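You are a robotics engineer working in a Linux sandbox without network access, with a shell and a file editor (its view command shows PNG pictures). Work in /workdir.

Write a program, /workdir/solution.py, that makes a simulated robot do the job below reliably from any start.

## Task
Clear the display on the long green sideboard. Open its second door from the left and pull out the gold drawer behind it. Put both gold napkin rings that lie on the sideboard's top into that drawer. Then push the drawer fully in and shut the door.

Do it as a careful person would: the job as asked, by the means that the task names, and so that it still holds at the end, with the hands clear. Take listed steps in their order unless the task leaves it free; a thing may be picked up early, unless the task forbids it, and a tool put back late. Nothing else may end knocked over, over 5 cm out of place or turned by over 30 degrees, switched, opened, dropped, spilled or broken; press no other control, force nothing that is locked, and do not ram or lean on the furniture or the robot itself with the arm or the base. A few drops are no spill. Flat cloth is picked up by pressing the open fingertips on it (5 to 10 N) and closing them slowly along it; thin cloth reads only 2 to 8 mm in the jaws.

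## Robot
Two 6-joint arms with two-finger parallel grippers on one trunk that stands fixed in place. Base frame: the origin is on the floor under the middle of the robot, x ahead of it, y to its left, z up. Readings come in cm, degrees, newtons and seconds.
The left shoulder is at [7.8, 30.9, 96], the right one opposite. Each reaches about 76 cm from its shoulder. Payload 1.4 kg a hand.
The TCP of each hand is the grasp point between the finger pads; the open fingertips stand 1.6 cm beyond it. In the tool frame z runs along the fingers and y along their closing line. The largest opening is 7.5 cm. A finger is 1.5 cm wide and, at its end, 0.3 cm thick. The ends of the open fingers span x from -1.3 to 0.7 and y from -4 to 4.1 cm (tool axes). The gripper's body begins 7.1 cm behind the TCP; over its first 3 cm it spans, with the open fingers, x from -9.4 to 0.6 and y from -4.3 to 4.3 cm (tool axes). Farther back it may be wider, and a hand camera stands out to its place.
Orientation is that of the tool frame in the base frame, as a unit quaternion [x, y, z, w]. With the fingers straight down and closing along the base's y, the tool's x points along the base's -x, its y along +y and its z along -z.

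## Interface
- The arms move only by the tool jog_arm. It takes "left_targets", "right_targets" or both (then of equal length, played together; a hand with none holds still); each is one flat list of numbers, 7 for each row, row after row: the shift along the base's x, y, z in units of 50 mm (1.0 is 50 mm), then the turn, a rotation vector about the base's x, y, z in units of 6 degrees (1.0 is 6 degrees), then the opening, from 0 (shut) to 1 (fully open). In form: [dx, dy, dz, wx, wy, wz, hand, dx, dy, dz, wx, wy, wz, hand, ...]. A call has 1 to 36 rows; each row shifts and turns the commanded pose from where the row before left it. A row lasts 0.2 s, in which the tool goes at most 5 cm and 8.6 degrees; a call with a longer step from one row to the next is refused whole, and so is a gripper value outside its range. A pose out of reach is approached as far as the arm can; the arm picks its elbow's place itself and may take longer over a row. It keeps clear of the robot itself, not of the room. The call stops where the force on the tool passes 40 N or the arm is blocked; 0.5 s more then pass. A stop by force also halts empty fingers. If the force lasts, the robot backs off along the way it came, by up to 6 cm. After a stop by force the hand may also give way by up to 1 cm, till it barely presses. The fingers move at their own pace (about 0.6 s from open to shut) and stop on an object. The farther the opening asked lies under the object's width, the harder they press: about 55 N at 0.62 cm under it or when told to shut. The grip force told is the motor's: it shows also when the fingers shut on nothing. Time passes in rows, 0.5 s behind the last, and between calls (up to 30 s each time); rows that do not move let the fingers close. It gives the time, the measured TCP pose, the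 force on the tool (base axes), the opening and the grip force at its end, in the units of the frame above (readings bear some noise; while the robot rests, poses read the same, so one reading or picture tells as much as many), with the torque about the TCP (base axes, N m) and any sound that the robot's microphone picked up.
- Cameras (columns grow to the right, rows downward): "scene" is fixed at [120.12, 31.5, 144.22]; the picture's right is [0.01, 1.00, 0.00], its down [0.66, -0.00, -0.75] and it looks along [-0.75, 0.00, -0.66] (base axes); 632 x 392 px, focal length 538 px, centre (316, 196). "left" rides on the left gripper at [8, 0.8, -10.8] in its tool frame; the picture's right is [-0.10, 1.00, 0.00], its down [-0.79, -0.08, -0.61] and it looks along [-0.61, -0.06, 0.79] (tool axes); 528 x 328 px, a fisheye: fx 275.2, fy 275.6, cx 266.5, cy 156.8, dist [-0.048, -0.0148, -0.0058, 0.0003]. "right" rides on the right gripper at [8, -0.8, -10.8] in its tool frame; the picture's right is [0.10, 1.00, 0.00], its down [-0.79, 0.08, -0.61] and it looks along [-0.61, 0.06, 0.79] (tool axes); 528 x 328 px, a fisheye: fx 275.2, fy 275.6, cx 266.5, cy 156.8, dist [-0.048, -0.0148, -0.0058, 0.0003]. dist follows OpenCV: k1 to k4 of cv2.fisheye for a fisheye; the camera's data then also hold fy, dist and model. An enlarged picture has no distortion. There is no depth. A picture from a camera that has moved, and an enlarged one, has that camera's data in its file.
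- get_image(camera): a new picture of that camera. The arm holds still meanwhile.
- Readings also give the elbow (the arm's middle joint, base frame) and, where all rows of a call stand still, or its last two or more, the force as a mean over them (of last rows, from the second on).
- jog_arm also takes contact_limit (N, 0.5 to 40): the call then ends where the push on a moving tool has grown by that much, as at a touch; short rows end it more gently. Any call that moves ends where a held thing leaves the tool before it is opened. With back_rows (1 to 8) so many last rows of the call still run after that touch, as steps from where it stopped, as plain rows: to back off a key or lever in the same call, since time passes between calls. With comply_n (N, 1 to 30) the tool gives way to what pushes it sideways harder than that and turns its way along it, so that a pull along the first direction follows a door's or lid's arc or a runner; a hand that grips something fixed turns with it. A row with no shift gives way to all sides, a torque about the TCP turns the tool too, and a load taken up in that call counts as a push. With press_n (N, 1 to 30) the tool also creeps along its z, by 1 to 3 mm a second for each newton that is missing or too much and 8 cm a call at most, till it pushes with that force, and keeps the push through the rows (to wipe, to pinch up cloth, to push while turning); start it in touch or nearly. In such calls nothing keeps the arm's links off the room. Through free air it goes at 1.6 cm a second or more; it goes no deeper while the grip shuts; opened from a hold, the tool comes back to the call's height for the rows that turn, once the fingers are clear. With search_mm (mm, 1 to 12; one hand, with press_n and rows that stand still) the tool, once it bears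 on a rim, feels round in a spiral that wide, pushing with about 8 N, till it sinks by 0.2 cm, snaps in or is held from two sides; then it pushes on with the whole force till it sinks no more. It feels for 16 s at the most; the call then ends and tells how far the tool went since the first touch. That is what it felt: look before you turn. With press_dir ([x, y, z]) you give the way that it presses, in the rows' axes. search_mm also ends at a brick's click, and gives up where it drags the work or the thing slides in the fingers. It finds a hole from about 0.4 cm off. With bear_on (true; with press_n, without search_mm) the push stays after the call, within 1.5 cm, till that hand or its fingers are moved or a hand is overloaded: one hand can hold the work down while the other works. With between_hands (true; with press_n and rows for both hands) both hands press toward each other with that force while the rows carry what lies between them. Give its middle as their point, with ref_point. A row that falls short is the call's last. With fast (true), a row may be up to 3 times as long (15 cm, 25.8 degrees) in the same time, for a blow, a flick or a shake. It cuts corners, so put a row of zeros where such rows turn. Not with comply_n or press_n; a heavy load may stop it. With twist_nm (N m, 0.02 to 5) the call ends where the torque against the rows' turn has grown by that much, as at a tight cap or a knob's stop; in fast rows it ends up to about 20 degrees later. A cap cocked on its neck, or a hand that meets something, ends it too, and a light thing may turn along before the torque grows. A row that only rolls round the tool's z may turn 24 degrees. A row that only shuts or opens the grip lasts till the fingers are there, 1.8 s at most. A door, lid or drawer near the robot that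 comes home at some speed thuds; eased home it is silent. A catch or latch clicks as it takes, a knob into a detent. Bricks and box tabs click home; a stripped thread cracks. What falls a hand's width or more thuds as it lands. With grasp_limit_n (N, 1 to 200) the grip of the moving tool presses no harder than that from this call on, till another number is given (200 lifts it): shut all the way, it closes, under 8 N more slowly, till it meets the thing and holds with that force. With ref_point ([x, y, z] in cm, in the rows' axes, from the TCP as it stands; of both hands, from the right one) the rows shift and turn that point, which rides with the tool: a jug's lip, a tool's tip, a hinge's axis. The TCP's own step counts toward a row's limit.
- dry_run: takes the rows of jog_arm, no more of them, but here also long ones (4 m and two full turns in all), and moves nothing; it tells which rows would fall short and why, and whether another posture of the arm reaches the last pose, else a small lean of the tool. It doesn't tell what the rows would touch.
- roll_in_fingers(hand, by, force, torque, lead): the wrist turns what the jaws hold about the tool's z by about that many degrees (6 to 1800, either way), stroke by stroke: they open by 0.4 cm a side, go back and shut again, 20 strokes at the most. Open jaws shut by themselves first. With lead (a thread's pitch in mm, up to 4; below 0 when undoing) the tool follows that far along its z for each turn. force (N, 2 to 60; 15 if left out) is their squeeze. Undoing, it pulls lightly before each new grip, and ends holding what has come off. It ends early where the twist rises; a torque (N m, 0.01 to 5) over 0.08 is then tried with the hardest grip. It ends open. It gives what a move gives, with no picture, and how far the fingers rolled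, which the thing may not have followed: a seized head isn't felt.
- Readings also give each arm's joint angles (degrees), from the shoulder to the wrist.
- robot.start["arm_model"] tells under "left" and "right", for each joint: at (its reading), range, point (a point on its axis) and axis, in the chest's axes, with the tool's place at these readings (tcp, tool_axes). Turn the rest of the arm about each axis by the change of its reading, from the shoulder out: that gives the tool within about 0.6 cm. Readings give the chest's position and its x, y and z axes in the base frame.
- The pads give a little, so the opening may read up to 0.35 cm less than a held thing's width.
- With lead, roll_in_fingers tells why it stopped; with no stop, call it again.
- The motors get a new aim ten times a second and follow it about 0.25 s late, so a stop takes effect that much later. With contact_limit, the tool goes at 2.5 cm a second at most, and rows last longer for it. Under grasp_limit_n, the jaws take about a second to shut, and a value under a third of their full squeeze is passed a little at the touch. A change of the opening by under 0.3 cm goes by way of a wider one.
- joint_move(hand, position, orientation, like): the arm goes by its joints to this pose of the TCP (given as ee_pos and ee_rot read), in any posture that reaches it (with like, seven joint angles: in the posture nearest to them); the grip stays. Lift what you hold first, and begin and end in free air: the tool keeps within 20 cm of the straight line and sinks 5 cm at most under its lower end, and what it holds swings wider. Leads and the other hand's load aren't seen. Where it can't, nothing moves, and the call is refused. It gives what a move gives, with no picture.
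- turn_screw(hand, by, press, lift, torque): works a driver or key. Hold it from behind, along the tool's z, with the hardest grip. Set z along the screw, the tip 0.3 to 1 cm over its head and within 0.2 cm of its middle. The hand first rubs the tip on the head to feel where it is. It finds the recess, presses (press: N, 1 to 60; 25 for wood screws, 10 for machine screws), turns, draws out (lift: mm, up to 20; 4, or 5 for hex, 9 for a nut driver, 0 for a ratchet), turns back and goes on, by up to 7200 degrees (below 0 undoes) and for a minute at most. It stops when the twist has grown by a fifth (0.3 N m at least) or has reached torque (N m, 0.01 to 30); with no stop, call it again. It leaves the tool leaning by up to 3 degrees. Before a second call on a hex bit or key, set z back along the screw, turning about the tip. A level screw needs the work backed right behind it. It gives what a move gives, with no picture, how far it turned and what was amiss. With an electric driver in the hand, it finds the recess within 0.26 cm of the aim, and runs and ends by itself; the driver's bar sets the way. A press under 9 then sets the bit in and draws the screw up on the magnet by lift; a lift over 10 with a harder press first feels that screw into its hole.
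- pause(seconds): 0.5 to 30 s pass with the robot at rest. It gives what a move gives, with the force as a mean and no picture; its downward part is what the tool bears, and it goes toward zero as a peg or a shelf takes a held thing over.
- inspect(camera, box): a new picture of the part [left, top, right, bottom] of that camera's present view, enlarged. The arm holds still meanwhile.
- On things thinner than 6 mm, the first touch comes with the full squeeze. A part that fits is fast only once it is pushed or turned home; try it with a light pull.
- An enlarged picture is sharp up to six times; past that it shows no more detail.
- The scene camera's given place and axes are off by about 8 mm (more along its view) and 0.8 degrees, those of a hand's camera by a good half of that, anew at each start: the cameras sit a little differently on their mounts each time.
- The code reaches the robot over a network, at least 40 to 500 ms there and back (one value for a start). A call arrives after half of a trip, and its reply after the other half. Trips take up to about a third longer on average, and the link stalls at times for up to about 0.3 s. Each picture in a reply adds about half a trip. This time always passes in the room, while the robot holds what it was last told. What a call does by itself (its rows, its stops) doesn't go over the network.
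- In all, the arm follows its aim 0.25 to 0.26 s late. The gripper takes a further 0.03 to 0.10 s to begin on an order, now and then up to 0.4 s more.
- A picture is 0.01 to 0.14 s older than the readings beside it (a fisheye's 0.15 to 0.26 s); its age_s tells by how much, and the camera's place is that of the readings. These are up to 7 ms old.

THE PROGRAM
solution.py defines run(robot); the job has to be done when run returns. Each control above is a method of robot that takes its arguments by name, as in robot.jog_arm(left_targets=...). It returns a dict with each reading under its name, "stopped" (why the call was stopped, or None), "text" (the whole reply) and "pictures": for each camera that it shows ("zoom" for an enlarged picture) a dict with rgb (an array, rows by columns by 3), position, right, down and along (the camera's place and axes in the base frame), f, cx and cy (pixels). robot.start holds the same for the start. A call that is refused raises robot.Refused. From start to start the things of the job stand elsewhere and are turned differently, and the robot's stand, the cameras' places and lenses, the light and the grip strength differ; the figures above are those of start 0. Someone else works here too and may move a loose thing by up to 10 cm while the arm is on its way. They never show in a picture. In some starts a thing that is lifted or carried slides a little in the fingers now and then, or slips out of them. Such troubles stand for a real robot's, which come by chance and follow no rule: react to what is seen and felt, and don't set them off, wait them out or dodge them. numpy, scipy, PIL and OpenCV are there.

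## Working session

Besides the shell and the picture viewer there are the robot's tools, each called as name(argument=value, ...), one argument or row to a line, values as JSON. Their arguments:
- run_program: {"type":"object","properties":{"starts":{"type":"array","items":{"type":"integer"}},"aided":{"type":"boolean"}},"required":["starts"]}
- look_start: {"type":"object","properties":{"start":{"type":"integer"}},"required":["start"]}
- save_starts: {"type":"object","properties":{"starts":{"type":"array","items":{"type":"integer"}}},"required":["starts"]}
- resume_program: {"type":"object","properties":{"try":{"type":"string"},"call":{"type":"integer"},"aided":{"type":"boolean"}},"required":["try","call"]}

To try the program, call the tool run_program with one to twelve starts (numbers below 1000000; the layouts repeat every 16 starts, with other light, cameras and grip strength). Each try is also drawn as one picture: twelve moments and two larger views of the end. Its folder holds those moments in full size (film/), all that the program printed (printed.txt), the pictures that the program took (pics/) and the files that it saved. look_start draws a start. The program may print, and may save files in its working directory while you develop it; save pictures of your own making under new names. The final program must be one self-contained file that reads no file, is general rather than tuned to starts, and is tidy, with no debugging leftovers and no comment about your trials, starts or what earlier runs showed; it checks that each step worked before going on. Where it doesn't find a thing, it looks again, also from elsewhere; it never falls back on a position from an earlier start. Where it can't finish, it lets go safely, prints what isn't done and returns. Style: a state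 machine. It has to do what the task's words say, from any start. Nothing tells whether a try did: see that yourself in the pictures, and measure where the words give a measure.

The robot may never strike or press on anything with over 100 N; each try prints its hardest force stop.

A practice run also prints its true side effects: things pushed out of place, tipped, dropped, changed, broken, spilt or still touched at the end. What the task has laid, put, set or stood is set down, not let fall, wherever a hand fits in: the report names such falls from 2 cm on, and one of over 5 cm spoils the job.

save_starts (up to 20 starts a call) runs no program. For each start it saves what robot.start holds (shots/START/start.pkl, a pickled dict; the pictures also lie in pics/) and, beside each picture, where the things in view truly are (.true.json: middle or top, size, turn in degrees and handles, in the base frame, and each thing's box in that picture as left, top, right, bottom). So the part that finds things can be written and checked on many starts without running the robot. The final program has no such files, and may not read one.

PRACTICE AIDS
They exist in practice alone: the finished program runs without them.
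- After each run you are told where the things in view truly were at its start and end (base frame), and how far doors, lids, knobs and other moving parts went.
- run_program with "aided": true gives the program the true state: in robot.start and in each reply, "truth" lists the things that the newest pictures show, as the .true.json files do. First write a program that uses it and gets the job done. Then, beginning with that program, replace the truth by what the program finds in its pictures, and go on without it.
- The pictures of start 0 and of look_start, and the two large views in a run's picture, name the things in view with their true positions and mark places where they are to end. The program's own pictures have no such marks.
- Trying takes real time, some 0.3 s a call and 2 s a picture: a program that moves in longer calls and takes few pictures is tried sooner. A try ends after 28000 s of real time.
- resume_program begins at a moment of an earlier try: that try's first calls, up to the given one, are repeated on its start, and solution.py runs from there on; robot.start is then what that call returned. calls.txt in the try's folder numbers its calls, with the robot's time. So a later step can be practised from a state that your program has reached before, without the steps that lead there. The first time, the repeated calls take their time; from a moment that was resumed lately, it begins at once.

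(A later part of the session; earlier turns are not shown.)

```bash
cd /workdir && cat src/d_job.py
```

```text
# ---------------------------------------------------------------- the job

class Job:
    """The state machine. Each state is a method that gives the name of the next state."""

    # state: (how often it may be entered, the state that follows trouble in it)
    STATES = {
        "find_sideboard": (2, "find_sideboard"),
        "pull_door_ajar": (5, "check_door_open"),
        "swing_door_open": (6, "check_door_open"),
        "check_door_open": (12, "check_door_open"),
        "pull_drawer": (5, "pull_drawer"),
        "find_rings": (20, "find_rings"),
        "pick_ring": (16, "find_rings"),
        "stow_ring": (10, "find_rings"),
        "check_ring": (10, "find_rings"),
        "push_drawer": (4, "check_drawer_in"),
        "check_drawer_in": (5, "push_drawer"),
        "shut_door": (6, "check_door_shut"),
        "check_door_shut": (8, "check_door_shut"),
    }
    STEPS = ["open the door", "pull out the drawer", "put both rings into the drawer",
             "push the drawer in", "shut the door"]

    def __init__(self, robot):
        self.robot, self.room = robot, Room()
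        self.arms = [Arm(robot, self.room, name) for name in ("left", "right")]
        self.arms[0].other, self.arms[1].other = self.arms[::-1]
        self.eyes = Eyes(robot, self.room, self.arms)
        self.busy, self.done = self.arms[0], set()
        self.visits = Counter()
        self.held, self.last_spot = None, None       # the ring in the tool's frame; where it was set down
        self.knob_look = None                        # the arm and the pose that first saw the knob
        self.door_before, self.deeper = None, 0.0

    def run(self):
        state = "find_sideboard"
        while state != "end":
            self.visits[state] += 1
            tries, after_trouble = self.STATES[state]
            if self.visits[state] > tries:
                break
            try:
                state = getattr(self, state)()
            except Trouble as trouble:
                print(f"{state}: {trouble}")
                self.let_go()
                state = after_trouble
        self.let_go()
        for arm in self.arms:
            with suppress(Trouble):
                arm.park()
        missing = [step for step in self.STEPS if step not in self.done]
        print("Not done: " + "; ".join(missing) if missing else "The job is done.")

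    def let_go(self):
        """Set down what is held, open the fingers and draw the hands back."""
        arm = self.busy
        with suppress(Trouble):
            if self.held and arm.width > 1.5:
                centre = arm.position + arm.axes @ self.held.centre
                drop = centre[2] - half_height(arm.axes @ self.held.axis) - self.room.floor_under(centre)
                arm.follow(arm.position - (drop + 0.6) * UP, arm.axes, 2.5, contact_limit=25)
            self.held = None
            if arm.opening < arm.width - 0.5:
                arm.grip(min(arm.width + 2.0, FULL_OPENING))
            for arm in self.arms:
                arm.retreat()

    def find_sideboard(self):
        def found():
            return any(self.eyes.find_front(camera) for camera in ("scene", "left", "right"))

        seen = found()
        for swing in (0, 45, -45, 90):
            if not seen:
                for arm in self.arms:
                    arm.go(arm.home + [swing, 0, 0, 0, 0, 0], FULL_OPENING)
                seen = found()
        if not seen:
            raise Trouble("the sideboard is not seen")
        for arm in self.arms[::-1]:
            arm.park()
        self.room.rings, _ = self.eyes.survey(self.eyes.view("scene"))
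        return "pull_door_ajar"

    # the door

    def pull_pose(self, angle, tilt):
        """The tool with its fingers beside the pull and their backs at the door's face."""
        axes = aim(self.room.yaw + 90 + angle, tilt)
        gap = 0.15 + 0.015 * np.maximum(36.0 - tilt, 0.0)
        corner = self.room.on_door(vectors(0.0, DOOR_FRONT_N - gap, DOOR_TOP_Z - 0.8), angle)
        return corner - axes @ [-1.3, 0.0, 1.6], axes

    def pull_door_ajar(self):
        room, tilts, plans = self.room, np.arange(17.0, 60.0, 4.0), []
        for arm in self.arms:
            position, axes = self.pull_pose(room.door, tilts)
            cost = arm.strain(position - 9 * axes[..., 2], axes, 6.0) + np.abs(tilts - 38) / 5
            for angle in (room.door, 13.0, 16.0, 19.0, 23.0):
                with supposing(room, door=angle):
                    cost = cost + arm.strain(*self.pull_pose(angle, tilts), 4.0, ("door", "pull", "other pull")) / 3
                if angle >= 13:
                    plans.append((cost.min() + (23 - angle), arm, tilts[cost.argmin()], angle))
        cost, arm, tilt, goal = min(plans, key=lambda plan: plan[0])
        if not np.isfinite(cost):
            raise Trouble("the door's pull is out of reach")
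        self.busy = arm
        position, axes = self.pull_pose(room.door, tilt)
        ahead = axes[:, 2]
        arm.travel(position - 9 * ahead, axes, 6.0)
        for stand_off, within in ((3.5, 0.5), (1.2, 0.3)):
            shift = self.eyes.measure_pulls(arm)
            room.shift(shift * [1, 1, 0])
            position = self.pull_pose(room.door, tilt)[0] + shift[2] * UP
            arm.move(position - stand_off * ahead, axes, 5.0)
            arm.settle(position - stand_off * ahead, within)
        arm.follow(position + 0.2 * ahead, axes, 2.5, contact_limit=22)
        if abs(arm.grip(0.0) - PULL_WIDTH) > 0.5:
            raise Trouble("the fingers missed the door's pull")
        for angles in np.array_split(np.linspace(room.door, goal, 21)[1:], [3]):
            positions, turns = self.pull_pose(angles, tilt)
            arm.move(positions + shift[2] * UP, turns, 4.0)
            room.door = angles[-1]
        arm.grip(5.5)
        away = arm.position - 3 * arm.axes[:, 2]
        arm.move([away, away - arm.axes[:, 2] + 5 * UP], speed=6.0)
        return "check_door_open"

    def pushing_poses(self, arm, angle, way):
        """Tool poses, with their costs, in which the shut fingers touch the door at this angle.

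        Way is 1 for its inner face, to open it, and -1 for its outer face, to shut it.
        """
        room = self.room
        radius, swing, tilt, dip = grid([24, 30, 36, 41], np.arange(-60, 61, 15),
                                        [5, 15, 25, 35, 45, 53, 60, 66, 71], [3.0, 1.6, 0.5])
        spot = room.on_door(vectors(HINGE[0] - radius, DOOR_BACK_N if way > 0 else DOOR_FRONT_N, 0.0), angle)
        push = heading(room.yaw + angle - 90 * way)
        axes = aim(arm.bearing(spot) + swing, tilt)
        fingers = finger_spheres(0.0, 0.25)
        offsets = fingers[:, :3] @ np.swapaxes(axes, -1, -2)
        lows, leads = offsets[..., 2] - fingers[:, 3], offsets @ push + fingers[:, 3]
        lows -= (lowest := lows.min(1))[:, None]

        def lead(depth):
            return np.where(lows < depth[:, None], leads, -np.inf).max(1)

        position = spot - lead(dip)[:, None] * push + (DOOR_TOP_Z - dip - lowest)[:, None] * UP
        with supposing(room, door=angle):
            cost = arm.strain(position, axes, 0.0, ("door",))
        cost += 1.5 * (lead(dip + 1) - lead(dip)) + 1.5 * (3 - dip) ** 2 + (41 - radius) / 12 + (swing / 50) ** 2
        return position, axes, cost

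    def plan_push(self, arm, angles, way):
        """The best way for this arm to push the door through as many of the angles as it can."""
        steps = [self.pushing_poses(arm, angle, way) for angle in angles]
        position, axes, cost = steps[0]
        cost += arm.strain(position + 5 * UP, axes, 0.0, ("door",))
        chain, total = cheapest_chain([step[2] for step in steps], [arm.solve(*step[:2]) for step in steps], 0.012)
        return (np.array([step[0][k] for step, k in zip(steps, chain)]),
                np.array([step[1][k] for step, k in zip(steps, chain)]), total)

    def widest_opening(self):
        """The door is opened only as far as a hand can fetch it back from."""
        for angle in np.arange(90.0, 76.0, -1.0):
            if any(np.isfinite(self.pushing_poses(arm, angle + 1.5, -1)[2]).any() for arm in self.arms):
                break
        return angle

    def push_door(self, goal, way):
        """Swing the door toward the goal with the fingertips, which reach down over its top edge."""
        room, plans = self.room, []
        count = max(2, int(abs(goal - room.door) / 4.5) + 1)
        for arm in self.arms:
            for margin in (6.0, 3.0, 1.0, -1.0):
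                angles = np.linspace(room.door - way * margin, goal, count + 1)
                positions, axes, cost = self.plan_push(arm, angles, way)
                if len(positions) > 1:
                    reached = angles[len(positions) - 1]
                    plans.append((cost + 12 * abs(goal - reached) - 8 * margin, arm, positions, axes, reached))
                    break
        if not plans:
            raise Trouble("the door is out of reach")
        _, arm, positions, axes, reached = min(plans, key=lambda plan: plan[0])
        self.busy, self.door_before = arm, room.door
        positions = positions - self.deeper * UP
        arm.travel(positions[0] + 6 * UP, axes[0], 0.0)
        arm.settle(positions[0] + 6 * UP, 0.5)
        arm.follow(positions[0], axes[0], 2.5, contact_limit=25)
        arm.settle(positions[0], 0.7, 1)
        if arm.position[2] > positions[0, 2] + 1.5:
            raise Trouble("the fingers did not get down beside the door")
        push = heading(room.yaw + reached - 90 * way)
        for first in range(1, len(positions) - 1, 4):
            last = min(first + 4, len(positions) - 1)
            arm.move(positions[first:last], axes[first:last], 4.0)
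            arm.trim[2] = np.clip(arm.trim[2] + 0.7 * (positions[last - 1] - arm.position)[2], -2, 2)
        if reached > 0:
            arm.move(positions[-1], axes[-1], 2.0)
        else:
            self.press_home(arm, positions[-1], axes[-1], push)
        room.door = reached
        arm.move([arm.position - 2 * push, arm.position - 2.5 * push + 7 * UP], speed=6.0)

    @staticmethod
    def press_home(arm, position, axes, push):
        """Ease a door or drawer to about this pose and on, until it yields no more."""
        stopped = arm.follow(position, axes, 1.5, contact_limit=25)
        for beyond in (1.0, 1.8, 2.6, 3.4, 4.2):
            before = arm.position
            stopped = arm.follow(position + beyond * push, axes, 1.2, contact_limit=25)
            if dot(arm.position - before, push) < 0.3 and (stopped or dot(arm.command - arm.position, push) > 1.3):
                return
        raise Trouble("no stop was felt")

    def swing_door_open(self):
        self.push_door(self.widest_opening(), 1)
        return "check_door_open"

    def check_door(self):
        """Look at the door. If the fingers passed over it, they go deeper next time."""
        room, seen = self.room, self.eyes.measure_door()
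        if self.door_before is not None and abs(seen - room.door) > 5 and abs(seen - self.door_before) < 5:
            self.deeper = min(self.deeper + 0.7, 2.1)
        self.door_before = None
        room.door = max((seen + room.door) / 2 if seen > 10 and abs(seen - room.door) < 4 else seen, 0.0)

    def check_door_open(self):
        self.check_door()
        if self.room.door < 10:
            return "pull_door_ajar"
        if self.room.door < self.widest_opening() - 4:
            return "swing_door_open"
        self.done.add("open the door")
        return "pull_drawer"

    def shut_door(self):
        self.push_door(0.0, -1)
        return "check_door_shut"

    def check_door_shut(self):
        self.check_door()
        if self.room.door > 0.8:
            return "shut_door"
        self.done.add("shut the door")
        return "end"

    # the drawer

    def knob_pose(self, drawn, axes):
        """The tool with the knob's head between the ends of its pads."""
        return self.room.knob_at(drawn) - axes @ [-0.3, 0.0, 0.5]

    def plan_pull(self, stops):
        room, plans = self.room, []
        swing, tilt = grid(np.arange(-40, 41, 5), np.arange(55, 86, 5))
        axes = aim(room.yaw + 90 + swing, tilt)
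        for arm in self.arms:
            costs = []
            for drawn in stops:
                with supposing(room, drawer=drawn):
                    costs.append(arm.strain(self.knob_pose(drawn, axes), axes, 3.0, ("knob", "drawer", "carcass"))
                                 + (swing / 25) ** 2)
            costs[0] += arm.strain(self.knob_pose(stops[0], axes) - 7 * axes[..., 2], axes, 4.5)
            costs[0] += np.where(abs(swing) > 25, np.inf, (swing / 10) ** 2 + ((tilt - 75) / 8) ** 2)
            joints = [arm.solve(self.knob_pose(drawn, axes), axes) for drawn in stops]
            chain, cost = cheapest_chain(costs, joints, 0.03)
            if len(chain) == len(stops):
                plans.append((cost, arm, axes[chain]))
        if not plans:
            raise Trouble("the drawer's knob is out of reach")
        return min(plans, key=lambda plan: plan[0])[1:]

    def pull_drawer(self):
        room = self.room
        travel = np.clip(4.5 + 2.3 * np.tan(np.radians(min(room.door, 88.0))), 19.0, 24.0)
        if room.drawer > travel - 4:
            self.done.add("pull out the drawer")
            self.eyes.survey(self.eyes.look_at(room.drawer_middle(), room.yaw + 90))
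            return "find_rings"
        stops = np.linspace(room.drawer, travel, 7)
        arm, axes = self.plan_pull(stops)
        self.busy, ahead = arm, axes[0][:, 2]
        position = self.knob_pose(stops[0], axes[0])
        arm.travel(position - 7 * ahead, axes[0], 4.5)
        for stand_off, within in ((3.5, 0.4), (1.2, 0.3)):
            knob = self.eyes.measure_knob(arm)
            if stand_off < 2 and self.knob_look is None:
                self.knob_look = arm, arm.position, axes[0], knob[1]
            room.knob = knob + [0.0, room.drawer, 0.0]
            position = self.knob_pose(stops[0], axes[0])
            arm.move(position - stand_off * ahead, axes[0], 5.0)
            arm.settle(position - stand_off * ahead, within)
        arm.follow(position + 0.7 * ahead, axes[0], 2.5, contact_limit=20)
        if not 0.6 < arm.grip(0.0) < 2.4:
            raise Trouble("the fingers missed the knob")
        start = room.local(arm.position)[1]
        arm.follow(self.knob_pose(stops, axes)[1:], axes[1:], 4.0)
        room.drawer += start - room.local(arm.position)[1]
        arm.grip(4.5)
        arm.move(arm.position - 3.5 * arm.axes[:, 2], speed=5.0)
        drawn = room.knob[1] - self.eyes.measure_knob(arm)[1]
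        if abs(drawn - room.drawer) > 2:
            room.drawer = max(drawn, 0.0)
        arm.move(arm.position + 8 * UP, speed=8.0)
        return "pull_drawer"

    def push_drawer(self):
        room, plans = self.room, []
        room.rings, room.stowed, room.coasters = [], [], []
        stops = np.linspace(room.drawer + 3, 0.0, 8)
        aside, swing, tilt = grid([-10, -6, 6, 10], np.arange(-45, 46, 15), np.arange(45, 86, 10))
        axes = aim(room.yaw + 90 + swing, tilt)

        def pose(drawn):
            spot = room.point(vectors(KNOB[0] + aside, DRAWER_FRONT_N - drawn, KNOB[2] - 0.6))
            return spot - axes @ [-0.5, 0.0, 1.7]

        for arm in self.arms:
            costs = []
            for drawn in stops:
                with supposing(room, drawer=min(drawn, room.drawer)):
                    costs.append(arm.strain(pose(drawn), axes, 0.0, ("drawer", "drawer floor", "carcass"))
                                 + (swing / 30) ** 2 + ((tilt - 75) / 20) ** 2)
            costs[0] += arm.strain(pose(stops[0] + 3) + 3 * UP, axes, 0.0)
            for choice in np.unique(aside):
                chain, cost = cheapest_chain([np.where(aside == choice, c, np.inf) for c in costs],
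                                             [arm.solve(pose(drawn), axes) for drawn in stops], 0.02)
                if len(chain) == len(stops):
                    plans.append((cost, arm, np.array([pose(d)[k] for d, k in zip(stops, chain)]), axes[chain]))
        if not plans:
            raise Trouble("the drawer's front is out of reach")
        _, arm, positions, axes = min(plans, key=lambda plan: plan[0])
        self.busy, inward = arm, heading(room.yaw + 90)
        arm.travel(positions[0] - 3 * inward + 3 * UP, axes[0], 0.0)
        arm.move(positions[0], axes[0], 5.0)
        arm.settle(positions[0], 0.5)
        try:
            arm.move(positions[1:-1], axes[1:-1], 3.5)
            arm.trim[2] += positions[-2, 2] - arm.position[2]
            self.press_home(arm, positions[-1], axes[-1], inward)
        finally:
            room.drawer = np.clip(dot(positions[-1] - arm.position, inward), 0.0, room.drawer)
        arm.move(arm.position - 6 * inward, speed=6.0)
        return "check_drawer_in"

    def check_drawer_in(self):
        """The knob must be seen as far in as it was before the drawer was pulled."""
        room, (arm, position, axes, shut) = self.room, self.knob_look
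        self.busy, ahead = arm, axes[:, 2]
        position = position - room.drawer * heading(room.yaw + 90) * (room.drawer > 1.5)
        arm.travel(position - 3 * ahead, axes, 4.5)
        arm.move(position, axes, 5.0)
        arm.settle(position, 0.4)
        room.drawer = max(shut - self.eyes.measure_knob(arm)[1], 0.0)
        arm.move(position - 3 * ahead, axes, 6.0)
        if room.drawer > 0.9:
            return "push_drawer"
        self.done.add("push the drawer in")
        return "shut_door"

    # the rings

    def find_rings(self):
        """Look from one place after another, until a ring is found to pick up or both lie in the drawer."""
        room = self.room
        for view in self.eyes.viewpoints():
            on_top, inside = self.eyes.survey(view)
            strays = [ring for ring in inside
                      if all(gap_between(ring.centre, other.centre) > 3.6 for other in room.stowed)]
            room.rings = [room.on_floor(ring) for ring in on_top + strays]
            if room.rings:
                return "pick_ring"
            if len(inside) >= RING_COUNT:
                break
        else:
            if len(room.stowed) < RING_COUNT:
                print("a ring is not seen anywhere")
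                return "push_drawer"
        self.done.add("put both rings into the drawer")
        return "push_drawer"

    @staticmethod
    def ring_pose(ring, axes, short):
        """The tool with its pads on both sides of a ring and their ends just over the floor.

        At the end of the arm's reach it stays short of that, and so much higher.
        """
        height = ring.centre[2] - half_height(ring.axis) + 0.5 - 1.3 * axes[..., 2, 2] - 1.0 * axes[..., 2, 0]
        grasp = vectors(-0.3 - 0.5 * short, 0.0, 0.3 + short)
        return vectors(*ring.centre[:2], height) - (axes @ grasp[..., None])[..., 0]

    def plan_pick(self, ring):
        """The cost of the best grasp of this ring, with its arm, the tool's axes and how short it stays."""
        room, plans = self.room, []
        swing, tilt, short = grid(np.arange(-90, 91, 10), np.arange(0, 70, 3), [0.0, 0.4, 0.8])
        with supposing(room, rings=[other for other in room.rings if other is not ring]):
            for arm in self.arms:
                axes = aim(arm.bearing(ring.centre) + swing, tilt)
                position = self.ring_pose(ring, axes, short)
                cost = arm.strain(position, axes, 6.8, ("top", "drawer floor", "coaster"))
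                for away, opening in ((4 * UP, 5.0), (self.ring_stand_off(ring, axes), 6.8)):
                    cost += arm.strain(position + away, axes, opening) / 2
                cost += (swing / 40) ** 2 + 12 * short
                if ring.axis[2] > 0.5:
                    cost += ((tilt - 30) / 14) ** 2
                else:
                    cost += 200 * (axes[..., 1] @ ring.axis) ** 2 + np.minimum(tilt, abs(tilt - 60) + 6) / 2
                k = cost.argmin()
                plans.append((cost[k], ring, arm, axes[k], short[k]))
        return min(plans, key=lambda plan: plan[0])

    @staticmethod
    def ring_stand_off(ring, axes):
        return (2.0 * UP - 6.0 * axes[..., 2]) if ring.centre[2] > TOP_Z else 9.0 * UP

    def pick_ring(self):
        room = self.room
        cost, ring, arm, axes, short = min(map(self.plan_pick, room.rings), key=lambda plan: plan[0])
        if not np.isfinite(cost):
            if ring.centre[2] > TOP_Z:
                raise Trouble("a ring is out of reach")
            print("a ring in the drawer cannot be reached to be set straight")
            room.stowed.append(ring)
            return "find_rings"
        self.busy, stand_off = arm, self.ring_stand_off(ring, axes)
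        arm.travel(self.ring_pose(ring, axes, short) + stand_off, axes, 6.8)
        room.rings = [other for other in room.rings if other is not ring]
        seen = self.eyes.measure_ring(arm, ring)
        if seen is None:
            return "find_rings"
        if gap_between(seen.centre, ring.centre) > 2.0 or abs(seen.axis @ ring.axis) < 0.9:
            room.rings = room.rings + [room.on_floor(seen)]
            return "pick_ring"
        position = self.ring_pose(seen, axes, short) + 0.45 * stand_off
        arm.move(position, axes, 6.0)
        arm.settle(position, 0.4)
        ring = self.eyes.measure_ring(arm, seen)
        if ring is None or gap_between(seen.centre, ring.centre) > 2.0:
            arm.retreat()
            return "find_rings"
        position = self.ring_pose(ring, axes, short)
        arm.follow(position, axes, 2.5, contact_limit=22)
        arm.settle(position, 0.4, 2)
        if np.linalg.norm(arm.position - position) > 1.3:
            raise Trouble("the fingers did not get around the ring")
        if not 2.0 < arm.grip(0.0) < 5.2:
            arm.grip(6.8)
            raise Trouble("the fingers missed the ring")
        self.held = Ring(arm.axes.T @ (ring.centre - arm.position) * [1, 0, 1], arm.axes.T @ ring.axis)
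        return "stow_ring"

    def plan_stow(self, arm):
        """A free place in the drawer, as the pose that sets the held ring down there as flat as can be."""
        room, held = self.room, self.held
        gripped = np.degrees(np.arctan2(-arm.axes[2, 0], -arm.axes[2, 2]))
        u, depth, swing, tilt = grid(np.arange(11, 31, 2.5), np.arange(5, 14, 1.5), np.arange(-60, 61, 15),
                                     [t for t in gripped + np.arange(-60, 61, 10) if -8 < t < 66])
        spots = room.point(vectors(u, DRAWER_FRONT_N - room.drawer + depth, DRAWER_FLOOR_Z))
        axes = aim(arm.bearing(spots) + swing, tilt)
        spots[:, 2] += half_height(axes @ held.axis)
        positions = spots - axes @ held.centre
        above = positions + (TOP_Z + 4 - DRAWER_FLOOR_Z) * UP
        cost = arm.strain(positions + 0.4 * UP, axes, 6.0, ("drawer floor",))
        cost += (arm.strain(above, axes, 5.0) + arm.strain((positions + above) / 2, axes, 5.0)) / 2
        gaps = distances(spots, [s for s in room.solids() if s[0] in ("ring", "coaster", "drawer")]).min(1)
        gaps = np.minimum(gaps, TOP_EDGE_N - room.local(spots)[:, 1])
        cost += np.where(gaps > RING_RADIUS + 0.8, np.maximum(6.0 - gaps, 0) ** 2, np.inf)
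        lean = np.degrees(np.arccos(np.minimum(np.abs(axes @ held.axis)[:, 2], 1.0)))
        cost += (np.minimum(lean, 60) / 8) ** 2 + (swing / 40) ** 2 + gap_between(above, arm.position) / 15
        k = cost.argmin()
        if not np.isfinite(cost[k]):
            raise Trouble("no free place in the drawer is in reach")
        return spots[k], positions[k], axes[k]

    def plan_carry(self, arm, goal, goal_axes):
        """Poses that keep the ring low and over the top or the drawer, up to just above the goal."""
        room, plans = self.room, []
        u, n, z = room.local(arm.position)
        inward = -heading(arm.bearing(arm.position)) * (arm.joints[2] < 30)
        for lift in (4.0, 6.5, 9.0, 14.0, 17.0):
            corners = [arm.position + lift * UP + inward, np.r_[goal[:2], z + lift]]
            if z > TOP_Z:
                corners.insert(1, room.point([np.clip(u, 6.0, 35.0), np.clip(n, 6.0, 9.0), z + lift]))
            share = np.r_[0.0, np.cumsum(np.linalg.norm(np.diff(corners, axis=0), axis=1) + 0.01)]
            t = np.linspace(0.0, 1.0, 15)
            positions = vectors(*(np.interp(t * share[-1], share, c) for c in np.transpose(corners)))
            turn = np.radians(turn_between(arm.axes, goal_axes))
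            axes = Rotation.from_rotvec(np.outer(t, turn)).as_matrix() @ arm.axes
            joints = arm.solve(positions - 1.2 * UP, axes)
            beyond = np.maximum(np.maximum(JOINT_LOW + 3 - joints, joints - JOINT_HIGH + 3), 0).max()
            gap = arm.clearance(joints, 4.4, arm.other.joints).min()
            plans.append((lift + 10 * max(1.5 - gap, 0) + beyond, positions, axes))
        return min(plans, key=lambda plan: plan[0])[1:]

    def stow_ring(self):
        arm = self.busy
        spot, goal, goal_axes = self.plan_stow(arm)
        positions, axes = self.plan_carry(arm, goal, goal_axes)
        arm.trim = np.zeros(3)
        arm.move(positions[0], axes[0], 6.0)
        arm.move(np.vstack([positions[1:], goal + 2 * UP]), np.concatenate([axes[1:], [goal_axes]]), 10.0)
        arm.settle(goal + 2 * UP, 0.7, 1)
        arm.follow(goal - 0.8 * UP, goal_axes, 2.5, contact_limit=15)
        if arm.position[2] > goal[2] + 1.0:
            arm.follow(goal - 1.2 * UP, goal_axes, 2.0, contact_limit=22)
        if arm.width < 1.5:
            raise Trouble("the ring slipped out of the fingers")
        arm.grip(arm.width + 1.6)
        self.held, self.last_spot = None, spot
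        arm.move(goal + 11 * UP, goal_axes, 8.0)
        return "check_ring"

    def check_ring(self):
        """The ring must be seen where it was set down. One that stays on its side is left so in the end."""
        _, inside = self.eyes.survey(self.eyes.look_at(self.last_spot))
        for ring in inside:
            if gap_between(ring.centre, self.last_spot) < 3.5:
                if ring.axis[2] > 0.5 or self.visits["check_ring"] > RING_COUNT + 1:
                    self.room.stowed.append(self.room.on_floor(ring))
                break
        return "find_rings"


def run(robot):
    Job(robot).run()
```

```bash
cd /workdir && cat src/b_arm.py dev/w_log.py dev/vis.py dev/mk.sh
```

```text
# ---------------------------------------------------------------- arms

class Arm:
    """One arm: its kinematics, the planning of its moves and the calls that carry them out."""

    def __init__(self, robot, room, name):
        self.robot, self.room, self.name = robot, room, name
        self.side = 1 if name == "left" else -1
        self.foot = np.array([6.0, 30.0 * self.side, SHOULDER_Z])
        self.home = np.array([10.0 if self.side > 0 else -55.0, -10.0, 102.0, 72.0, 0.0, 0.0])
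        self.other, self.parked = None, False
        self.random = np.random.default_rng(0)
        self.read(robot.start)
        self.opening = self.width
        self.forget_command()

    # kinematics

    def solve(self, position, axes):
        """Joint angles for tool poses; the elbow's is negative where a pose is out of reach."""
        wrist = position - axes @ WRIST_TO_TCP - self.foot
        yaw = np.degrees(np.arctan2(wrist[..., 1], wrist[..., 0]))
        out, across = heading(yaw), heading(yaw + 90)
        x, z = axes[..., 0], axes[..., 2]
        bend = np.clip(dot(z, across), -0.9999, 0.9999)
        link = unit(z - bend[..., None] * across + 1e-9)
        level_x = np.cross(across, link)
        roll = np.degrees(np.arctan2(dot(x, np.cross(z, level_x)), dot(x, level_x)))
        joint = wrist - WRIST_LINK * link
        reach, rise = dot(joint, out) - SHOULDER_OUT, joint[..., 2]
        cos = (reach ** 2 + rise ** 2 - UPPER_ARM ** 2 - FOREARM ** 2) / (2 * UPPER_ARM * FOREARM)
        elbow = np.arccos(np.clip(cos, -1, 1))
        shoulder = np.degrees(np.arctan2(reach, rise) - np.arctan2(
            FOREARM * np.sin(elbow), UPPER_ARM + FOREARM * np.cos(elbow)))
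        elbow = np.degrees(elbow) - 100 * np.maximum(cos - 1, 0)
        pitch = np.degrees(np.arctan2(dot(link, out), link[..., 2])) % 360
        return vectors(yaw, shoulder, elbow, pitch - shoulder - elbow - ELBOW_OFFSET,
                       np.degrees(np.arcsin(bend)), roll)

    def place(self, joints):
        """The tool's position and axes, and spheres that fill the arm's links."""
        yaw, shoulder, elbow, pitch, bend, roll = np.moveaxis(joints, -1, 0)
        out, across = heading(yaw), heading(yaw + 90)

        def mix(a, b, angle):
            angle = np.radians(angle)[..., None]
            return a * np.cos(angle) + b * np.sin(angle)

        start = self.foot + SHOULDER_OUT * out
        middle = start + UPPER_ARM * mix(UP, out, shoulder)
        end = middle + FOREARM * mix(UP, out, shoulder + elbow)
        link = mix(UP, out, shoulder + elbow + pitch + ELBOW_OFFSET)
        wrist, level_x, z = end + WRIST_LINK * link, np.cross(across, link), mix(link, across, bend)
        x = mix(level_x, np.cross(z, level_x), roll)
        axes = np.stack([x, np.cross(z, x), z], -1)
        links = [start + (middle - start) * t for t in (0.5, 0.75, 1.0)]
        links += [middle + (end - middle) * t for t in (0.25, 0.5, 0.75, 1.0)] + [wrist - 4 * level_x]
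        return wrist + axes @ WRIST_TO_TCP, axes, np.stack(links, -2)

    def spheres(self, joints, opening):
        position, axes, links = self.place(joints)
        hand = hand_spheres(opening, self.side)
        centres = position[..., None, :] + hand[:, :3] @ np.swapaxes(axes, -1, -2)
        return np.concatenate([centres, links], -2), np.r_[hand[:, 3], np.full(links.shape[-2], 3.8)]

    @property
    def joints(self):
        return self.solve(self.position, self.axes)

    def bearing(self, point):
        offset = point - self.foot
        return np.degrees(np.arctan2(offset[..., 1], offset[..., 0]))

    # planning

    def clearance(self, joints, opening, other_joints, touch=()):
        """The least gap to anything; the fingers' front half may meet what touch names."""
        centres, radii = self.spheres(joints, opening)
        others = zip(*(part[-13:] for part in self.other.spheres(other_joints, 0.0)))
        solids = self.room.solids() + [("arm", x, y, 0, 0, 0, r + 2, z - r - 2, z + r + 2)
                                       for (x, y, z), r in others]
        gaps = distances(centres, solids) - radii[:, None].astype(np.float32)
        front = np.flatnonzero(finger_spheres(opening)[:, 2] > -3.5)
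        for k, solid in enumerate(solids):
            if solid[0] in touch:
                gaps[..., front, k] = np.inf
        return gaps.min((-1, -2))

    def strain(self, position, axes, opening, touch=()):
        """A cost for each pose that grows near joint limits and obstacles; inf if it is unusable."""
        joints = self.solve(position, axes)
        margin = np.minimum(joints - JOINT_LOW, JOINT_HIGH - joints)
        usable = (margin > [3, 3, 8, 3, 8, 3]).all(-1)
        cost = np.full(usable.shape, np.inf)
        if usable.any():
            gap = self.clearance(joints[usable], opening, self.other.home, touch)
            limits = (np.maximum([15, 15, 35, 15, 30, 15] - margin[usable], 0) ** 2).sum(-1) / 150
            cost[usable] = np.where(gap > 0.2, limits + np.maximum(3.0 - gap, 0) ** 2, np.inf)
        return cost

    def route(self, goal, opening):
        """A smooth way through free air to these joint angles, as tool poses."""
        start = self.joints
        t = np.linspace(0, 1, 33)
        line = start + t[:, None] * (goal - start)
        waves = np.sin(np.pi * t[:, None] * [1, 2, 3])
        ends = self.clearance(line[[0, -1]], opening, self.other.joints)
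        wanted = np.minimum(5.0, np.minimum(ends[0] + 25 * t, ends[1] + 25 * (1 - t)))

        def judge(bows):
            ways = line + waves @ bows
            gaps = self.clearance(ways, opening, self.other.joints)
            beyond = np.maximum(np.maximum(JOINT_LOW + 5 - ways, ways - JOINT_HIGH + 5), 0)
            length = np.linalg.norm(np.diff(ways, axis=1) * [1, 1, 1, 0.5, 0.5, 0.3], axis=-1).sum(1)
            lack = np.maximum(wanted - gaps, 0)
            return length + 6 * (lack ** 2).sum(1) + 3 * beyond.sum((1, 2)), lack.max(1), gaps.min(1)

        bow = np.zeros((3, 6))
        _, lack, gap = (value[0] for value in judge(bow[None]))
        for spread in (20, 20, 14, 14, 10, 10, 7, 7, 5, 5, 3, 3):
            if lack < 0.5:
                break
            bows = bow + self.random.normal(size=(40, 3, 6)) * spread * [[1.0], [0.5], [0.3]]
            bows[0] = bow
            cost, lacks, gaps = judge(bows)
            bow, lack, gap = (value[cost.argmin()] for value in (bows, lacks, gaps))
        if gap < min(1.0, ends.min() - 0.5):
            raise Trouble(f"the {self.name} arm has no free way")
        return self.place(line + waves @ bow)[:2]

    # moving

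    def read(self, reply):
        self.position = np.array(reply[self.name + "_ee_pos"], float)
        self.axes = Rotation.from_quat(reply[self.name + "_ee_rot"]).as_matrix()
        self.force = np.array(reply[self.name + "_contact_force"], float)
        self.width = reply[self.name + "_width"]

    def forget_command(self):
        self.command, self.command_axes = self.position.copy(), self.axes.copy()
        self.trim = np.zeros(3)

    def send(self, rows, **options):
        """Play rows of (shift, turn); gives the reason if the robot stopped them."""
        for first in range(0, len(rows), 36):
            part = rows[first:first + 36]
            flat = [float(v) for shift, turn in part
                    for v in (*shift / 5, *turn / 6, min(self.opening / FULL_OPENING, 1.0))]
            try:
                reply = self.robot.jog_arm(**{self.name + "_targets": flat}, **options)
            except self.robot.Refused as refusal:
                raise Trouble(f"a move was refused ({refusal})")
            self.read(reply)
            self.other.read(reply)
            for shift, turn in part:
                self.command = self.command + shift
                self.command_axes = Rotation.from_rotvec(np.radians(turn)).as_matrix() @ self.command_axes
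            astray = np.linalg.norm(self.position - self.command) > 5
            if reply["stopped"] or astray or "now the measured" in reply["text"]:
                self.forget_command()
                return reply["stopped"] or "fell short"
        return None

    def follow(self, positions, axes, speed=12.0, **options):
        """Take the tool through these poses at so many cm a second."""
        positions = np.vstack([self.command, np.reshape(positions, (-1, 3)) + self.trim])
        turns = Rotation.from_matrix(np.concatenate(
            [self.command_axes[None], np.broadcast_to(axes, (len(positions) - 1, 3, 3))]))
        swings = (turns[1:] * turns[:-1].inv()).as_rotvec()
        need = np.maximum(np.linalg.norm(np.diff(positions, axis=0), axis=1) / (0.2 * speed),
                          np.degrees(np.linalg.norm(swings, axis=1)) / min(7.0, 2.0 + 0.4 * speed))
        clock = np.r_[0.0, np.cumsum(need + 1e-6)]
        at = np.interp(np.linspace(0, clock[-1], int(np.ceil(clock[-1])) + 1), clock, np.arange(len(clock)))
        leg = np.minimum(at.astype(int), len(swings) - 1)
        share = (at - leg)[:, None]
        places = positions[leg] + share * (positions[leg + 1] - positions[leg])
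        poses = Rotation.from_rotvec(share * swings[leg]) * turns[leg]
        self.parked = False
        return self.send(list(zip(np.diff(places, axis=0),
                                  np.degrees((poses[1:] * poses[:-1].inv()).as_rotvec()))), **options)

    def move(self, positions, axes=None, speed=12.0, **options):
        """Like follow, for a move on which nothing should be met."""
        stopped = self.follow(positions, self.command_axes if axes is None else axes, speed, **options)
        nearly = np.linalg.norm(self.position - np.reshape(positions, (-1, 3))[-1]) < 2.5
        if stopped and not (stopped == "fell short" and nearly):
            raise Trouble(f"the {self.name} arm was stopped ({stopped})")

    def settle(self, position, within=0.3, tries=3):
        """Make up for the joints' give until the tool is read at this place."""
        for _ in range(tries):
            miss = position - self.position
            if np.linalg.norm(miss) < within:
                break
            self.trim = np.clip(self.command - position + 0.9 * miss, -2.5, 2.5)
            self.move(position, speed=6.0)

    def grip(self, opening):
        self.opening = opening
        self.send([(np.zeros(3), np.zeros(3))] * 3)
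        return self.width

    def retreat(self):
        """Draw the tool out of a tight place, along the straight way that is freest."""
        if self.clearance(self.joints, self.opening, self.other.joints) > 2.5:
            return
        back, inward = -self.axes[:, 2], -heading(self.bearing(self.position))
        ways = 7.0 * unit(np.array([back, back + UP, UP, 3 * UP + inward, UP + inward]))
        joints = self.solve(self.position + ways[:, None] * np.array([[0.3], [0.6], [1.0]]), self.axes)
        beyond = np.maximum(np.maximum(JOINT_LOW + 3 - joints, joints - JOINT_HIGH + 3), 0).sum((1, 2))
        gaps = np.minimum(self.clearance(joints, self.opening, self.other.joints), 4.0).sum(1)
        self.trim = np.zeros(3)
        self.follow(self.position + ways[(gaps - beyond).argmax()], self.axes, 6.0)

    def travel(self, position, axes, opening):
        """Go through free air to a pose, with the other arm out of the way."""
        self.other.park()
        self.go(self.solve(position, axes), opening)

    def go(self, joints, opening):
        positions, axes = self.route(joints, max(opening, self.opening))
        self.opening = opening
        fading = np.linspace(1, 0, len(positions))[:, None] * (self.command - self.position)
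        self.trim = np.zeros(3)
        self.move((positions + fading)[1:], axes[1:], speed=18.0)

    def park(self):
        """Fold the arm over its own side of the trunk."""
        if not self.parked:
            self.go(self.home, self.opening)
            self.parked = True


def cheapest_chain(costs, joints, stiffness):
    """One option for each step, with the least sum of costs and changes of posture.

    The chain ends early where no option of a step can be used. Gives the options and the sum.
    """
    total, links, kept = None, [], []
    for cost, posture in zip(costs, joints):
        options = np.argsort(cost)[:400]
        options = options[np.isfinite(cost[options])]
        if not len(options):
            break
        if total is None:
            total = cost[options]
        else:
            change = ((posture[options][:, None] - before[None]) ** 2).sum(-1)
            through = total + np.where(change < 40.0 ** 2, stiffness * change, np.inf)
            if not np.isfinite(through).any():
                break
            links.append(through.argmin(1))
            total = through.min(1) + cost[options]
        kept.append(options)
        before = posture[options]
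    if total is None:
        return [], np.inf
    chain = [total.argmin()]
    for link in reversed(links):
        chain.insert(0, link[chain[0]])
    return [options[k] for options, k in zip(kept, chain)], total.min()

# ======== dev wrapper: logging
import pickle as _pk, time as _tm, traceback as _tb, builtins as _bi, copy as _cp
np.set_printoptions(precision=2, suppress=True, linewidth=200)
_LOG=[]
def _log(*a):
    with open('log.txt','a') as f: f.write(' '.join(map(str,a)).replace('array','').replace('np.float64','').replace('np.float32','')+'\n')
def print(*a): _log('!!',*a); _bi.print(*a)
def _plain(room):
    d=dict(vars(room)); d['rings']=[tuple(r) for r in room.rings]; d['stowed']=[tuple(r) for r in room.stowed]; return _cp.deepcopy(d)
class _Spy:
    def __init__(s,r): s._r=r; s.start=r.start; s.Refused=getattr(r,'Refused',Exception); s.truth={}; s.last=r.start; s.n=0; s.label=''; s.take(r.start)
    def take(s,o):
        if 'left_ee_pos' in o: s.last=o
        for n in {t['name'] for t in o.get('truth',[]) or []}: s.truth[n]=[t for t in o['truth'] if t['name']==n]
    def __getattr__(s,k):
        f=getattr(s._r,k)
        def g(**kw):
            o=f(**kw); s.n+=1; s.take(o)
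            if k=='jog_arm':
                a='left' if 'left_targets' in kw else 'right'
                ex=[l for l in o['text'].split('\n') if l and not l.startswith(('left_','right_','time','chest','left joints','right joints','stops so far'))]
                s.pending=(o,a,len(kw[a+'_targets'])//7,ex)
            if k in('get_image','inspect'):
                for c,p in o['pictures'].items():
                    d={kk:v for kk,v in p.items() if kk!='rgb'}
                    _pk.dump(dict(pic=d,png=cv2.imencode('.png',p['rgb'])[1],cam=kw['camera'],label=s.label,truth=o.get('truth'),alltruth=dict(s.truth),state={kk:v for kk,v in s.last.items() if kk not in('pictures','truth','text')},
                        room=_plain(_J.room),scene_origin=_J.eyes.scene_origin),open(f'v{s.n:03d}_{s.label}.pkl','wb'))
            return o
        return g
_send=Arm.send
def _send2(s,rows,**kw):
    st=_send(s,rows,**kw); o,a,n,ex=s.robot.pending; r=s.room
    loc=(lambda p:r.local(p)) if r.origin is not None else (lambda p:p)
    _log(f"  #{s.robot.n} {o['time']:.0f}s {a[0]} n={len(rows)}",loc(s.position).round(1),'lag',turned(s.position-s.command,-r.yaw).round(1),'F',turned(s.force,-r.yaw).round(0),'w',s.width,'t%.0f'%np.degrees(np.arccos(-s.axes[2,2])),'e%.0f'%s.joints[2],[e[:110] for e in ex] or '')
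    return st
Arm.send=_send2
def _true(s):
    tr=s.robot.truth; return [tr[n][0]['now'] for n in('second sideboard door','coaster drawer') if n in tr]
def _wrap(cls,name):
    f=getattr(cls,name)
    def g(s,*a,**k):
        t=_tm.process_time()
        if cls is Job: _log('==',name,f'#{s.robot.n}'); s.robot.label=name
        out='raised'
        try: out=f(s,*a,**k); return out
        finally:
            R=s.room
            if cls is Job: _log('   end',name,f'cpu {_tm.process_time()-t:.1f}','door %.1f drawer %.1f'%(R.door,R.drawer),'true',_true(s))
            elif name=='survey' and out!='raised':
                _log(f' -- survey #{s.robot.n}',[[(R.local(r.centre).round(1),'flat' if r.axis[2]>.5 else 'SIDE %.0f'%(np.degrees(np.arctan2(r.axis[1],r.axis[0]))-R.yaw)) for r in l] for l in out],'orn',[R.local(o)[:2].round() for o in R.ornaments],'co',[R.local(o)[:2].round() for o in R.coasters],'TRUE',[R.local(np.array(t['centre'])).round(1) for t in s.robot.truth.get('napkin ring',[])])
            elif name=='measure_ring' and isinstance(out,Ring): _log(f' -- ring #{s.robot.n}',R.local(out.centre).round(1),out.axis.round(1),'orn',[R.local(o)[:2].round() for o in R.ornaments],'TRUE',[R.local(np.array(t['centre'])).round(1) for t in s.robot.truth.get('napkin ring',[])])
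            else: _log(f' -- {name} #{s.robot.n}',out,_true(s) if name=='door_angle' else (R.origin,R.yaw) if name in('find_front','measure_pulls') else '')
    setattr(cls,name,g)
for _n in Job.STATES: _wrap(Job,_n)
for _n in 'find_front measure_pulls door_angle measure_knob survey measure_ring'.split(): _wrap(Eyes,_n)
def run(robot):
    global _J
    _J=Job(_Spy(robot))
    try: _J.run()
    except Exception: print(_tb.format_exc()[-900:])
import pickle,glob,sys,json,os
import numpy as np, cv2
exec(open('/workdir/src/a_head.py').read())
np.set_printoptions(precision=2, suppress=True, linewidth=200)
def load(f):
    d=pickle.load(open(f,'rb')); d['pic']['rgb']=cv2.imdecode(d['png'],1); d['file']=f
    r=Room(); vars(r).update(d['room']); d['R']=r
    if 'scene_origin' in d: r.rings=[Ring(*x) for x in r.rings]; r.stowed=[Ring(*x) for x in r.stowed]
    return d
def save(name,rgb): cv2.imwrite(name,np.ascontiguousarray(rgb[...,::-1]))
def mont(name,ims,cols):
    h=max(i.shape[0] for i in ims); w=max(i.shape[1] for i in ims); rows=-(-len(ims)//cols)
    M=np.zeros((rows*h,cols*w,3),np.uint8)
    for k,i in enumerate(ims):
        if i.ndim==2: i=np.dstack([i]*3)
        M[k//cols*h:k//cols*h+i.shape[0],k%cols*w:k%cols*w+i.shape[1]]=i
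    save(name,M)
def shot(k):
    st=pickle.load(open(f'/workdir/shots/{k}/start.pkl','rb')); T={}
    for c in ['scene','left','right']:
        for t in json.load(open(f'/workdir/shots/{k}/pics/000_{c}.true.json'))['things']: T[(t['name'],tuple(t['centre']))]=t
    T=list(T.values()); R=Room(); d=[t for t in T if 'second' in t['name']]
    if d:
        d=d[0]; R.origin=np.array(d['handles'][0])*[1,1,0]; R.yaw=float(np.round(np.degrees(np.arctan2(*(np.array(d['pivot'])-R.origin)[[1,0]]))/45)*45)
    return st,T,R
#!/bin/bash
cd /workdir
case $1 in
 dev) cat src/a_head.py src/b_arm.py src/c_view.py src/c_eyes.py src/d_job.py dev/w_log.py $2 > solution.py;;
 final) cat src/a_head.py src/b_arm.py src/c_view.py src/c_eyes.py src/d_job.py > solution.py;;
esac
python3 -c "import ast;ast.parse(open('solution.py').read())"
```

```bash
cd /workdir && cat runs/010_start26/log.txt | cut -c1-220; ls runs/010_start26; cat dev/view0.py dev/t_cal.py
```

```text
== find_sideboard #0
 -- find_front #2 True (([64.63, 18.62,  0.  ]), (270.0))
  #3 4s r n=8 [ 64.4 -47.6  97. ] lag [0.1 0.  0. ] F [2. 1. 2.] w 7.5 t2 e101 
  #4 6s l n=5 [-14.7 -39.7  97. ] lag [0.  0.1 0.1] F [0. 2. 3.] w 7.5 t2 e102 
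 -- survey #6 [[(([-7.4, 14.8, 77.2]), 'flat'), (([18.3,  9.5, 77.2]), 'flat')], []] orn [([-10.,  23.])] co [] TRUE [([16.6,  9. , 77.2]), ([-8.6, 14.2, 77.2])]
   end find_sideboard cpu 0.7 door 0.0 drawer 0.0 true [0.0]
== pull_door_ajar #6
  #7 10s l n=12 [-0.2 -6.7 81. ] lag [-0.2 -0.4  0.2] F [-3. -7.  1.] w 6.0 t37 e75 
 -- measure_pulls #9 [ 0.17  1.05 -0.  ] (([64.63, 18.62,  0.  ]), (270.0))
  #10 13s l n=6 [ 0.2 -3.3 76.8] lag [ 0.2 -0.3  0.4] F [-0. -7.  1.] w 6.0 t37 e64 
  #11 14s l n=1 [-0.  -3.1 76.4] lag [ 0.1 -0.3  0.4] F [-1. -6.  2.] w 6.0 t37 e63 
 -- measure_pulls #13 raised (([64.8 , 19.66,  0.  ]), (270.0))
   end pull_door_ajar cpu 0.7 door 0.0 drawer 0.0 true [0.0]
!! pull_door_ajar: the door's pull is not seen
  #14 18s l n=7 [ 0.1 -7.1 81.6] lag [ 0.1  0.2 -0.4] F [ 1.  4. -1.] w 6.0 t37 e76 
== check_door_open #14
  #15 19s l n=4 [-1.6 -8.8 94.4] lag [0.2 0.1 0.3] F [1. 3. 2.] w 7.5 t21 e32 
 -- door_angle #17 0.10426947468871058 [0.0]
   end check_door_open cpu 0.1 door 0.1 drawer 0.0 true [0.0]
== pull_door_ajar #17
  #18 22s l n=4 [ 0.  -6.5 80.1] lag [-0.  -0.1 -0.7] F [ 3. 10. -2.] w 6.0 t36 e74 
 -- measure_pulls #20 raised (([64.8 , 19.66,  0.  ]), (270.0))
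   end pull_door_ajar cpu 0.4 door 0.1 drawer 0.0 true [0.0]
!! pull_door_ajar: the door's pull is not seen
== check_door_open #20
  #21 25s l n=5 [-1.4 -8.9 94.4] lag [0.3 0.1 0.3] F [1. 6. 2.] w 7.5 t21 e33 
 -- door_angle #23 0.11398432004869938 [0.0]
   end check_door_open cpu 0.1 door 0.1 drawer 0.0 true [0.0]
== pull_door_ajar #23
  #24 28s l n=4 [-0.1 -6.4 80. ] lag [-0.1 -0.  -0.7] F [ 1.  8. -2.] w 6.0 t36 e74 
 -- measure_pulls #26 raised (([64.8 , 19.66,  0.  ]), (270.0))
   end pull_door_ajar cpu 0.4 door 0.1 drawer 0.0 true [0.0]
!! pull_door_ajar: the door's pull is not seen
== check_door_open #26
  #27 31s l n=4 [-1.6 -9.  94.5] lag [ 0.2 -0.   0.3] F [ -2. -10.  -3.] w 7.5 t20 e32 
 -- door_angle #29 0.11261074766366994 [0.0]
   end check_door_open cpu 0.2 door 0.1 drawer 0.0 true [0.0]
== pull_door_ajar #29
  #30 34s l n=4 [-0.1 -6.5 79.9] lag [-0.1 -0.1 -0.9] F [ 1.  8. -1.] w 6.0 t36 e74 
 -- measure_pulls #32 raised (([64.8 , 19.66,  0.  ]), (270.0))
   end pull_door_ajar cpu 0.3 door 0.1 drawer 0.0 true [0.0]
!! pull_door_ajar: the door's pull is not seen
== check_door_open #32
  #33 37s l n=5 [-1.6 -9.1 94.2] lag [ 0.2 -0.1  0.1] F [ -1. -13.  -4.] w 7.5 t20 e33 
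 -- door_angle #35 0.10938933165854144 [0.0]
   end check_door_open cpu 0.2 door 0.1 drawer 0.0 true [0.0]
== pull_door_ajar #35
  #36 40s l n=4 [ 0.1 -6.5 79.9] lag [ 0.  -0.1 -0.9] F [ 0.  4. -1.] w 6.0 t36 e74 
 -- measure_pulls #38 raised (([64.8 , 19.66,  0.  ]), (270.0))
   end pull_door_ajar cpu 0.4 door 0.1 drawer 0.0 true [0.0]
!! pull_door_ajar: the door's pull is not seen
== check_door_open #38
  #39 43s l n=5 [-1.6 -9.1 94.4] lag [ 0.2 -0.1  0.2] F [-1. -6. -2.] w 7.5 t20 e33 
 -- door_angle #41 0.10587834560826903 [0.0]
   end check_door_open cpu 0.2 door 0.1 drawer 0.0 true [0.0]
  #42 47s l n=10 [-13.6 -39.6  96.9] lag [ 0.   0.3 -0. ] F [-2.  2.  2.] w 7.5 t3 e102 
!! Not done: open the door; pull out the drawer; put both rings into the drawer; push the drawer in; shut the door
calls.txt
film
film.png
log.txt
pics
printed.txt
solution.py
v002_find_sideboard.pkl
v006_find_sideboard.pkl
v009_pull_door_ajar.pkl
v013_pull_door_ajar.pkl
v017_check_door_open.pkl
v020_pull_door_ajar.pkl
v023_check_door_open.pkl
v026_pull_door_ajar.pkl
v029_check_door_open.pkl
v032_pull_door_ajar.pkl
v035_check_door_open.pkl
v038_pull_door_ajar.pkl
v041_check_door_open.pkl
class View:
    def __init__(self, picture):
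        self.rgb = np.asarray(picture["rgb"], np.float32)
        self.position = np.array(picture["position"], float)
        axes = np.array([picture[key] for key in ("right", "down", "along")], float).T
        self.axes = Rotation.from_matrix(axes).as_matrix()
        self.focal = np.array([picture["f"], picture.get("fy", picture["f"])])
        self.centre = np.array([picture["cx"], picture["cy"]])
        self.dist = picture["dist"] if picture.get("model") == "fisheye" else None
    def project(self, points):
        x, y, z = np.moveaxis((points - self.position) @ self.axes, -1, 0)
        off = np.hypot(x, y) + 1e-9
        angle = np.minimum(np.arctan2(off, z), 1.4)
        if self.dist is None: reach = np.tan(angle)
        else: reach = angle * np.polyval([*self.dist[::-1], 1.0], angle ** 2)
        return self.centre + self.focal * vectors(x, y) * (reach / off)[..., None]
def seg(a,b,n=20): return np.linspace(a,b,n)
def draw(im,V,P,col,k=1):
    p=V.project(np.asarray(P,float)); cv2.polylines(im,[np.round(((p+.5)*k-.5)*16).astype(np.int32)],False,col,1,cv2.LINE_AA,4)
def circle(c,r,ax=(0,1)):
    t=np.linspace(0,2*np.pi,40); P=np.tile(np.array(c,float),(40,1)); P[:,ax[0]]+=r*np.cos(t); P[:,ax[1]]+=r*np.sin(t); return P
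def overlay(d,k=1,R=None):
    V=View(d['pic']); im=cv2.resize(d['pic']['rgb'],None,fx=k,fy=k,interpolation=cv2.INTER_CUBIC); R=R or d['R']; T=d['alltruth']
    a=T['second sideboard door'][0]['now']; dr=T['coaster drawer'][0]['now'] if 'coaster drawer' in T else 0
    draw(im,V,R.point(seg([-55,3.1,76],[100,3.1,76],200)),(255,0,0),k)
    for n in (1.25,3.05): draw(im,V,R.on_door(seg([-3.55,n,73.9],[47.8,n,73.9],80),a),(0,255,255),k)
    for u,an in ((0,a),(-7.4,0)):
        draw(im,V,R.on_door([[u-1.75,3.1,74.1],[u-1.75,.6,74.1],[u-1.75,-.45,73.4],[u+1.75,-.45,73.4],[u+1.75,.6,74.1],[u+1.75,3.1,74.1]],an),(255,0,255),k)
    if a>30:
        draw(im,V,R.point(circle(KNOB-[0,dr,0],.9,(0,2))),(255,0,255),k)
        draw(im,V,R.point(np.concatenate([seg(p,q) for p,q in [([-1.9,6.55-dr,63.4],[-1.9,6.55-dr,70.1]),([-1.9,6.55-dr,70.1],[43.3,6.55-dr,70.1]),([43.3,6.55-dr,70.1],[43.3,6.55-dr,63.4]),([43.3,6.55-dr,63.4],[-1.9,6.55-dr,63.4])]])),(0,255,255),k)
    for t in T.get('napkin ring',[]):
        for dz in(-1.25,1.25): draw(im,V,circle(np.array(t['centre'])+[0,0,dz],2.2),(0,0,255),k)
    return im
exec(open('/workdir/dev/vis.py').read()); exec(open('/workdir/src/c_view.py').read()); exec(open('/workdir/src/c_eyes.py').read())
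def drawshape(im,V,shape,k,o,col=(255,0,255)):
    p,nn=V.outline(shape,80); q=V.project(p); 
    for x in q: cv2.circle(im,tuple(np.round((x+.5-o)*k-.5).astype(int)),1,col,-1)
def crop(d,V,shapes,half,k):
    c=V.project(np.concatenate(shapes)).mean(0).round().astype(int); o=c-half
    im=cv2.getRectSubPix(d['pic']['rgb'],(2*half[0]+1,2*half[1]+1),tuple(map(float,c))); im=cv2.resize(im,None,fx=k,fy=k,interpolation=cv2.INTER_CUBIC)
    for s in shapes: drawshape(im,V,s,k,o)
    return im
if __name__=='__main__':
  ims=[]
  for f in sorted(glob.glob('/workdir/runs/007*/v*pulls.pkl')):
    d=load(f); R=d['R']; V=View(d['pic']); S=[]
    for u in (0,-7.4):
        s=R.point(pull_shape(u)); sh,q=V.fit(V.light,[s],1.0,.8,.1); S.append(s+sh); print(turned(sh,-R.yaw),'%.2f'%q,end=' | ')
    print(); ims.append(crop(d,V,S,np.array([100,32]),3))
  for f in sorted(glob.glob('/workdir/runs/007*/v0[34][05]*knob.pkl'))[:4]:
    d=load(f); R=d['R']; V=View(d['pic']); s=R.knob_at(0)+ball_shape(.9); sh,q=V.fit(V.gold,[s],.7,.2); print(q)
    a=crop(d,V,[s+sh],np.array([24,24]),4); d['pic']['rgb']=np.dstack([np.clip(V.gold*220,0,255).astype(np.uint8)]*3); ims.append(np.hstack([a,crop(d,V,[s+sh],np.array([24,24]),4)]))
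  mont('/workdir/v/a.png',ims[:4]+[np.hstack([i[:,:294] for i in ims[4:6]]),np.hstack([i[:,98:] for i in ims[6:]])],2)
```

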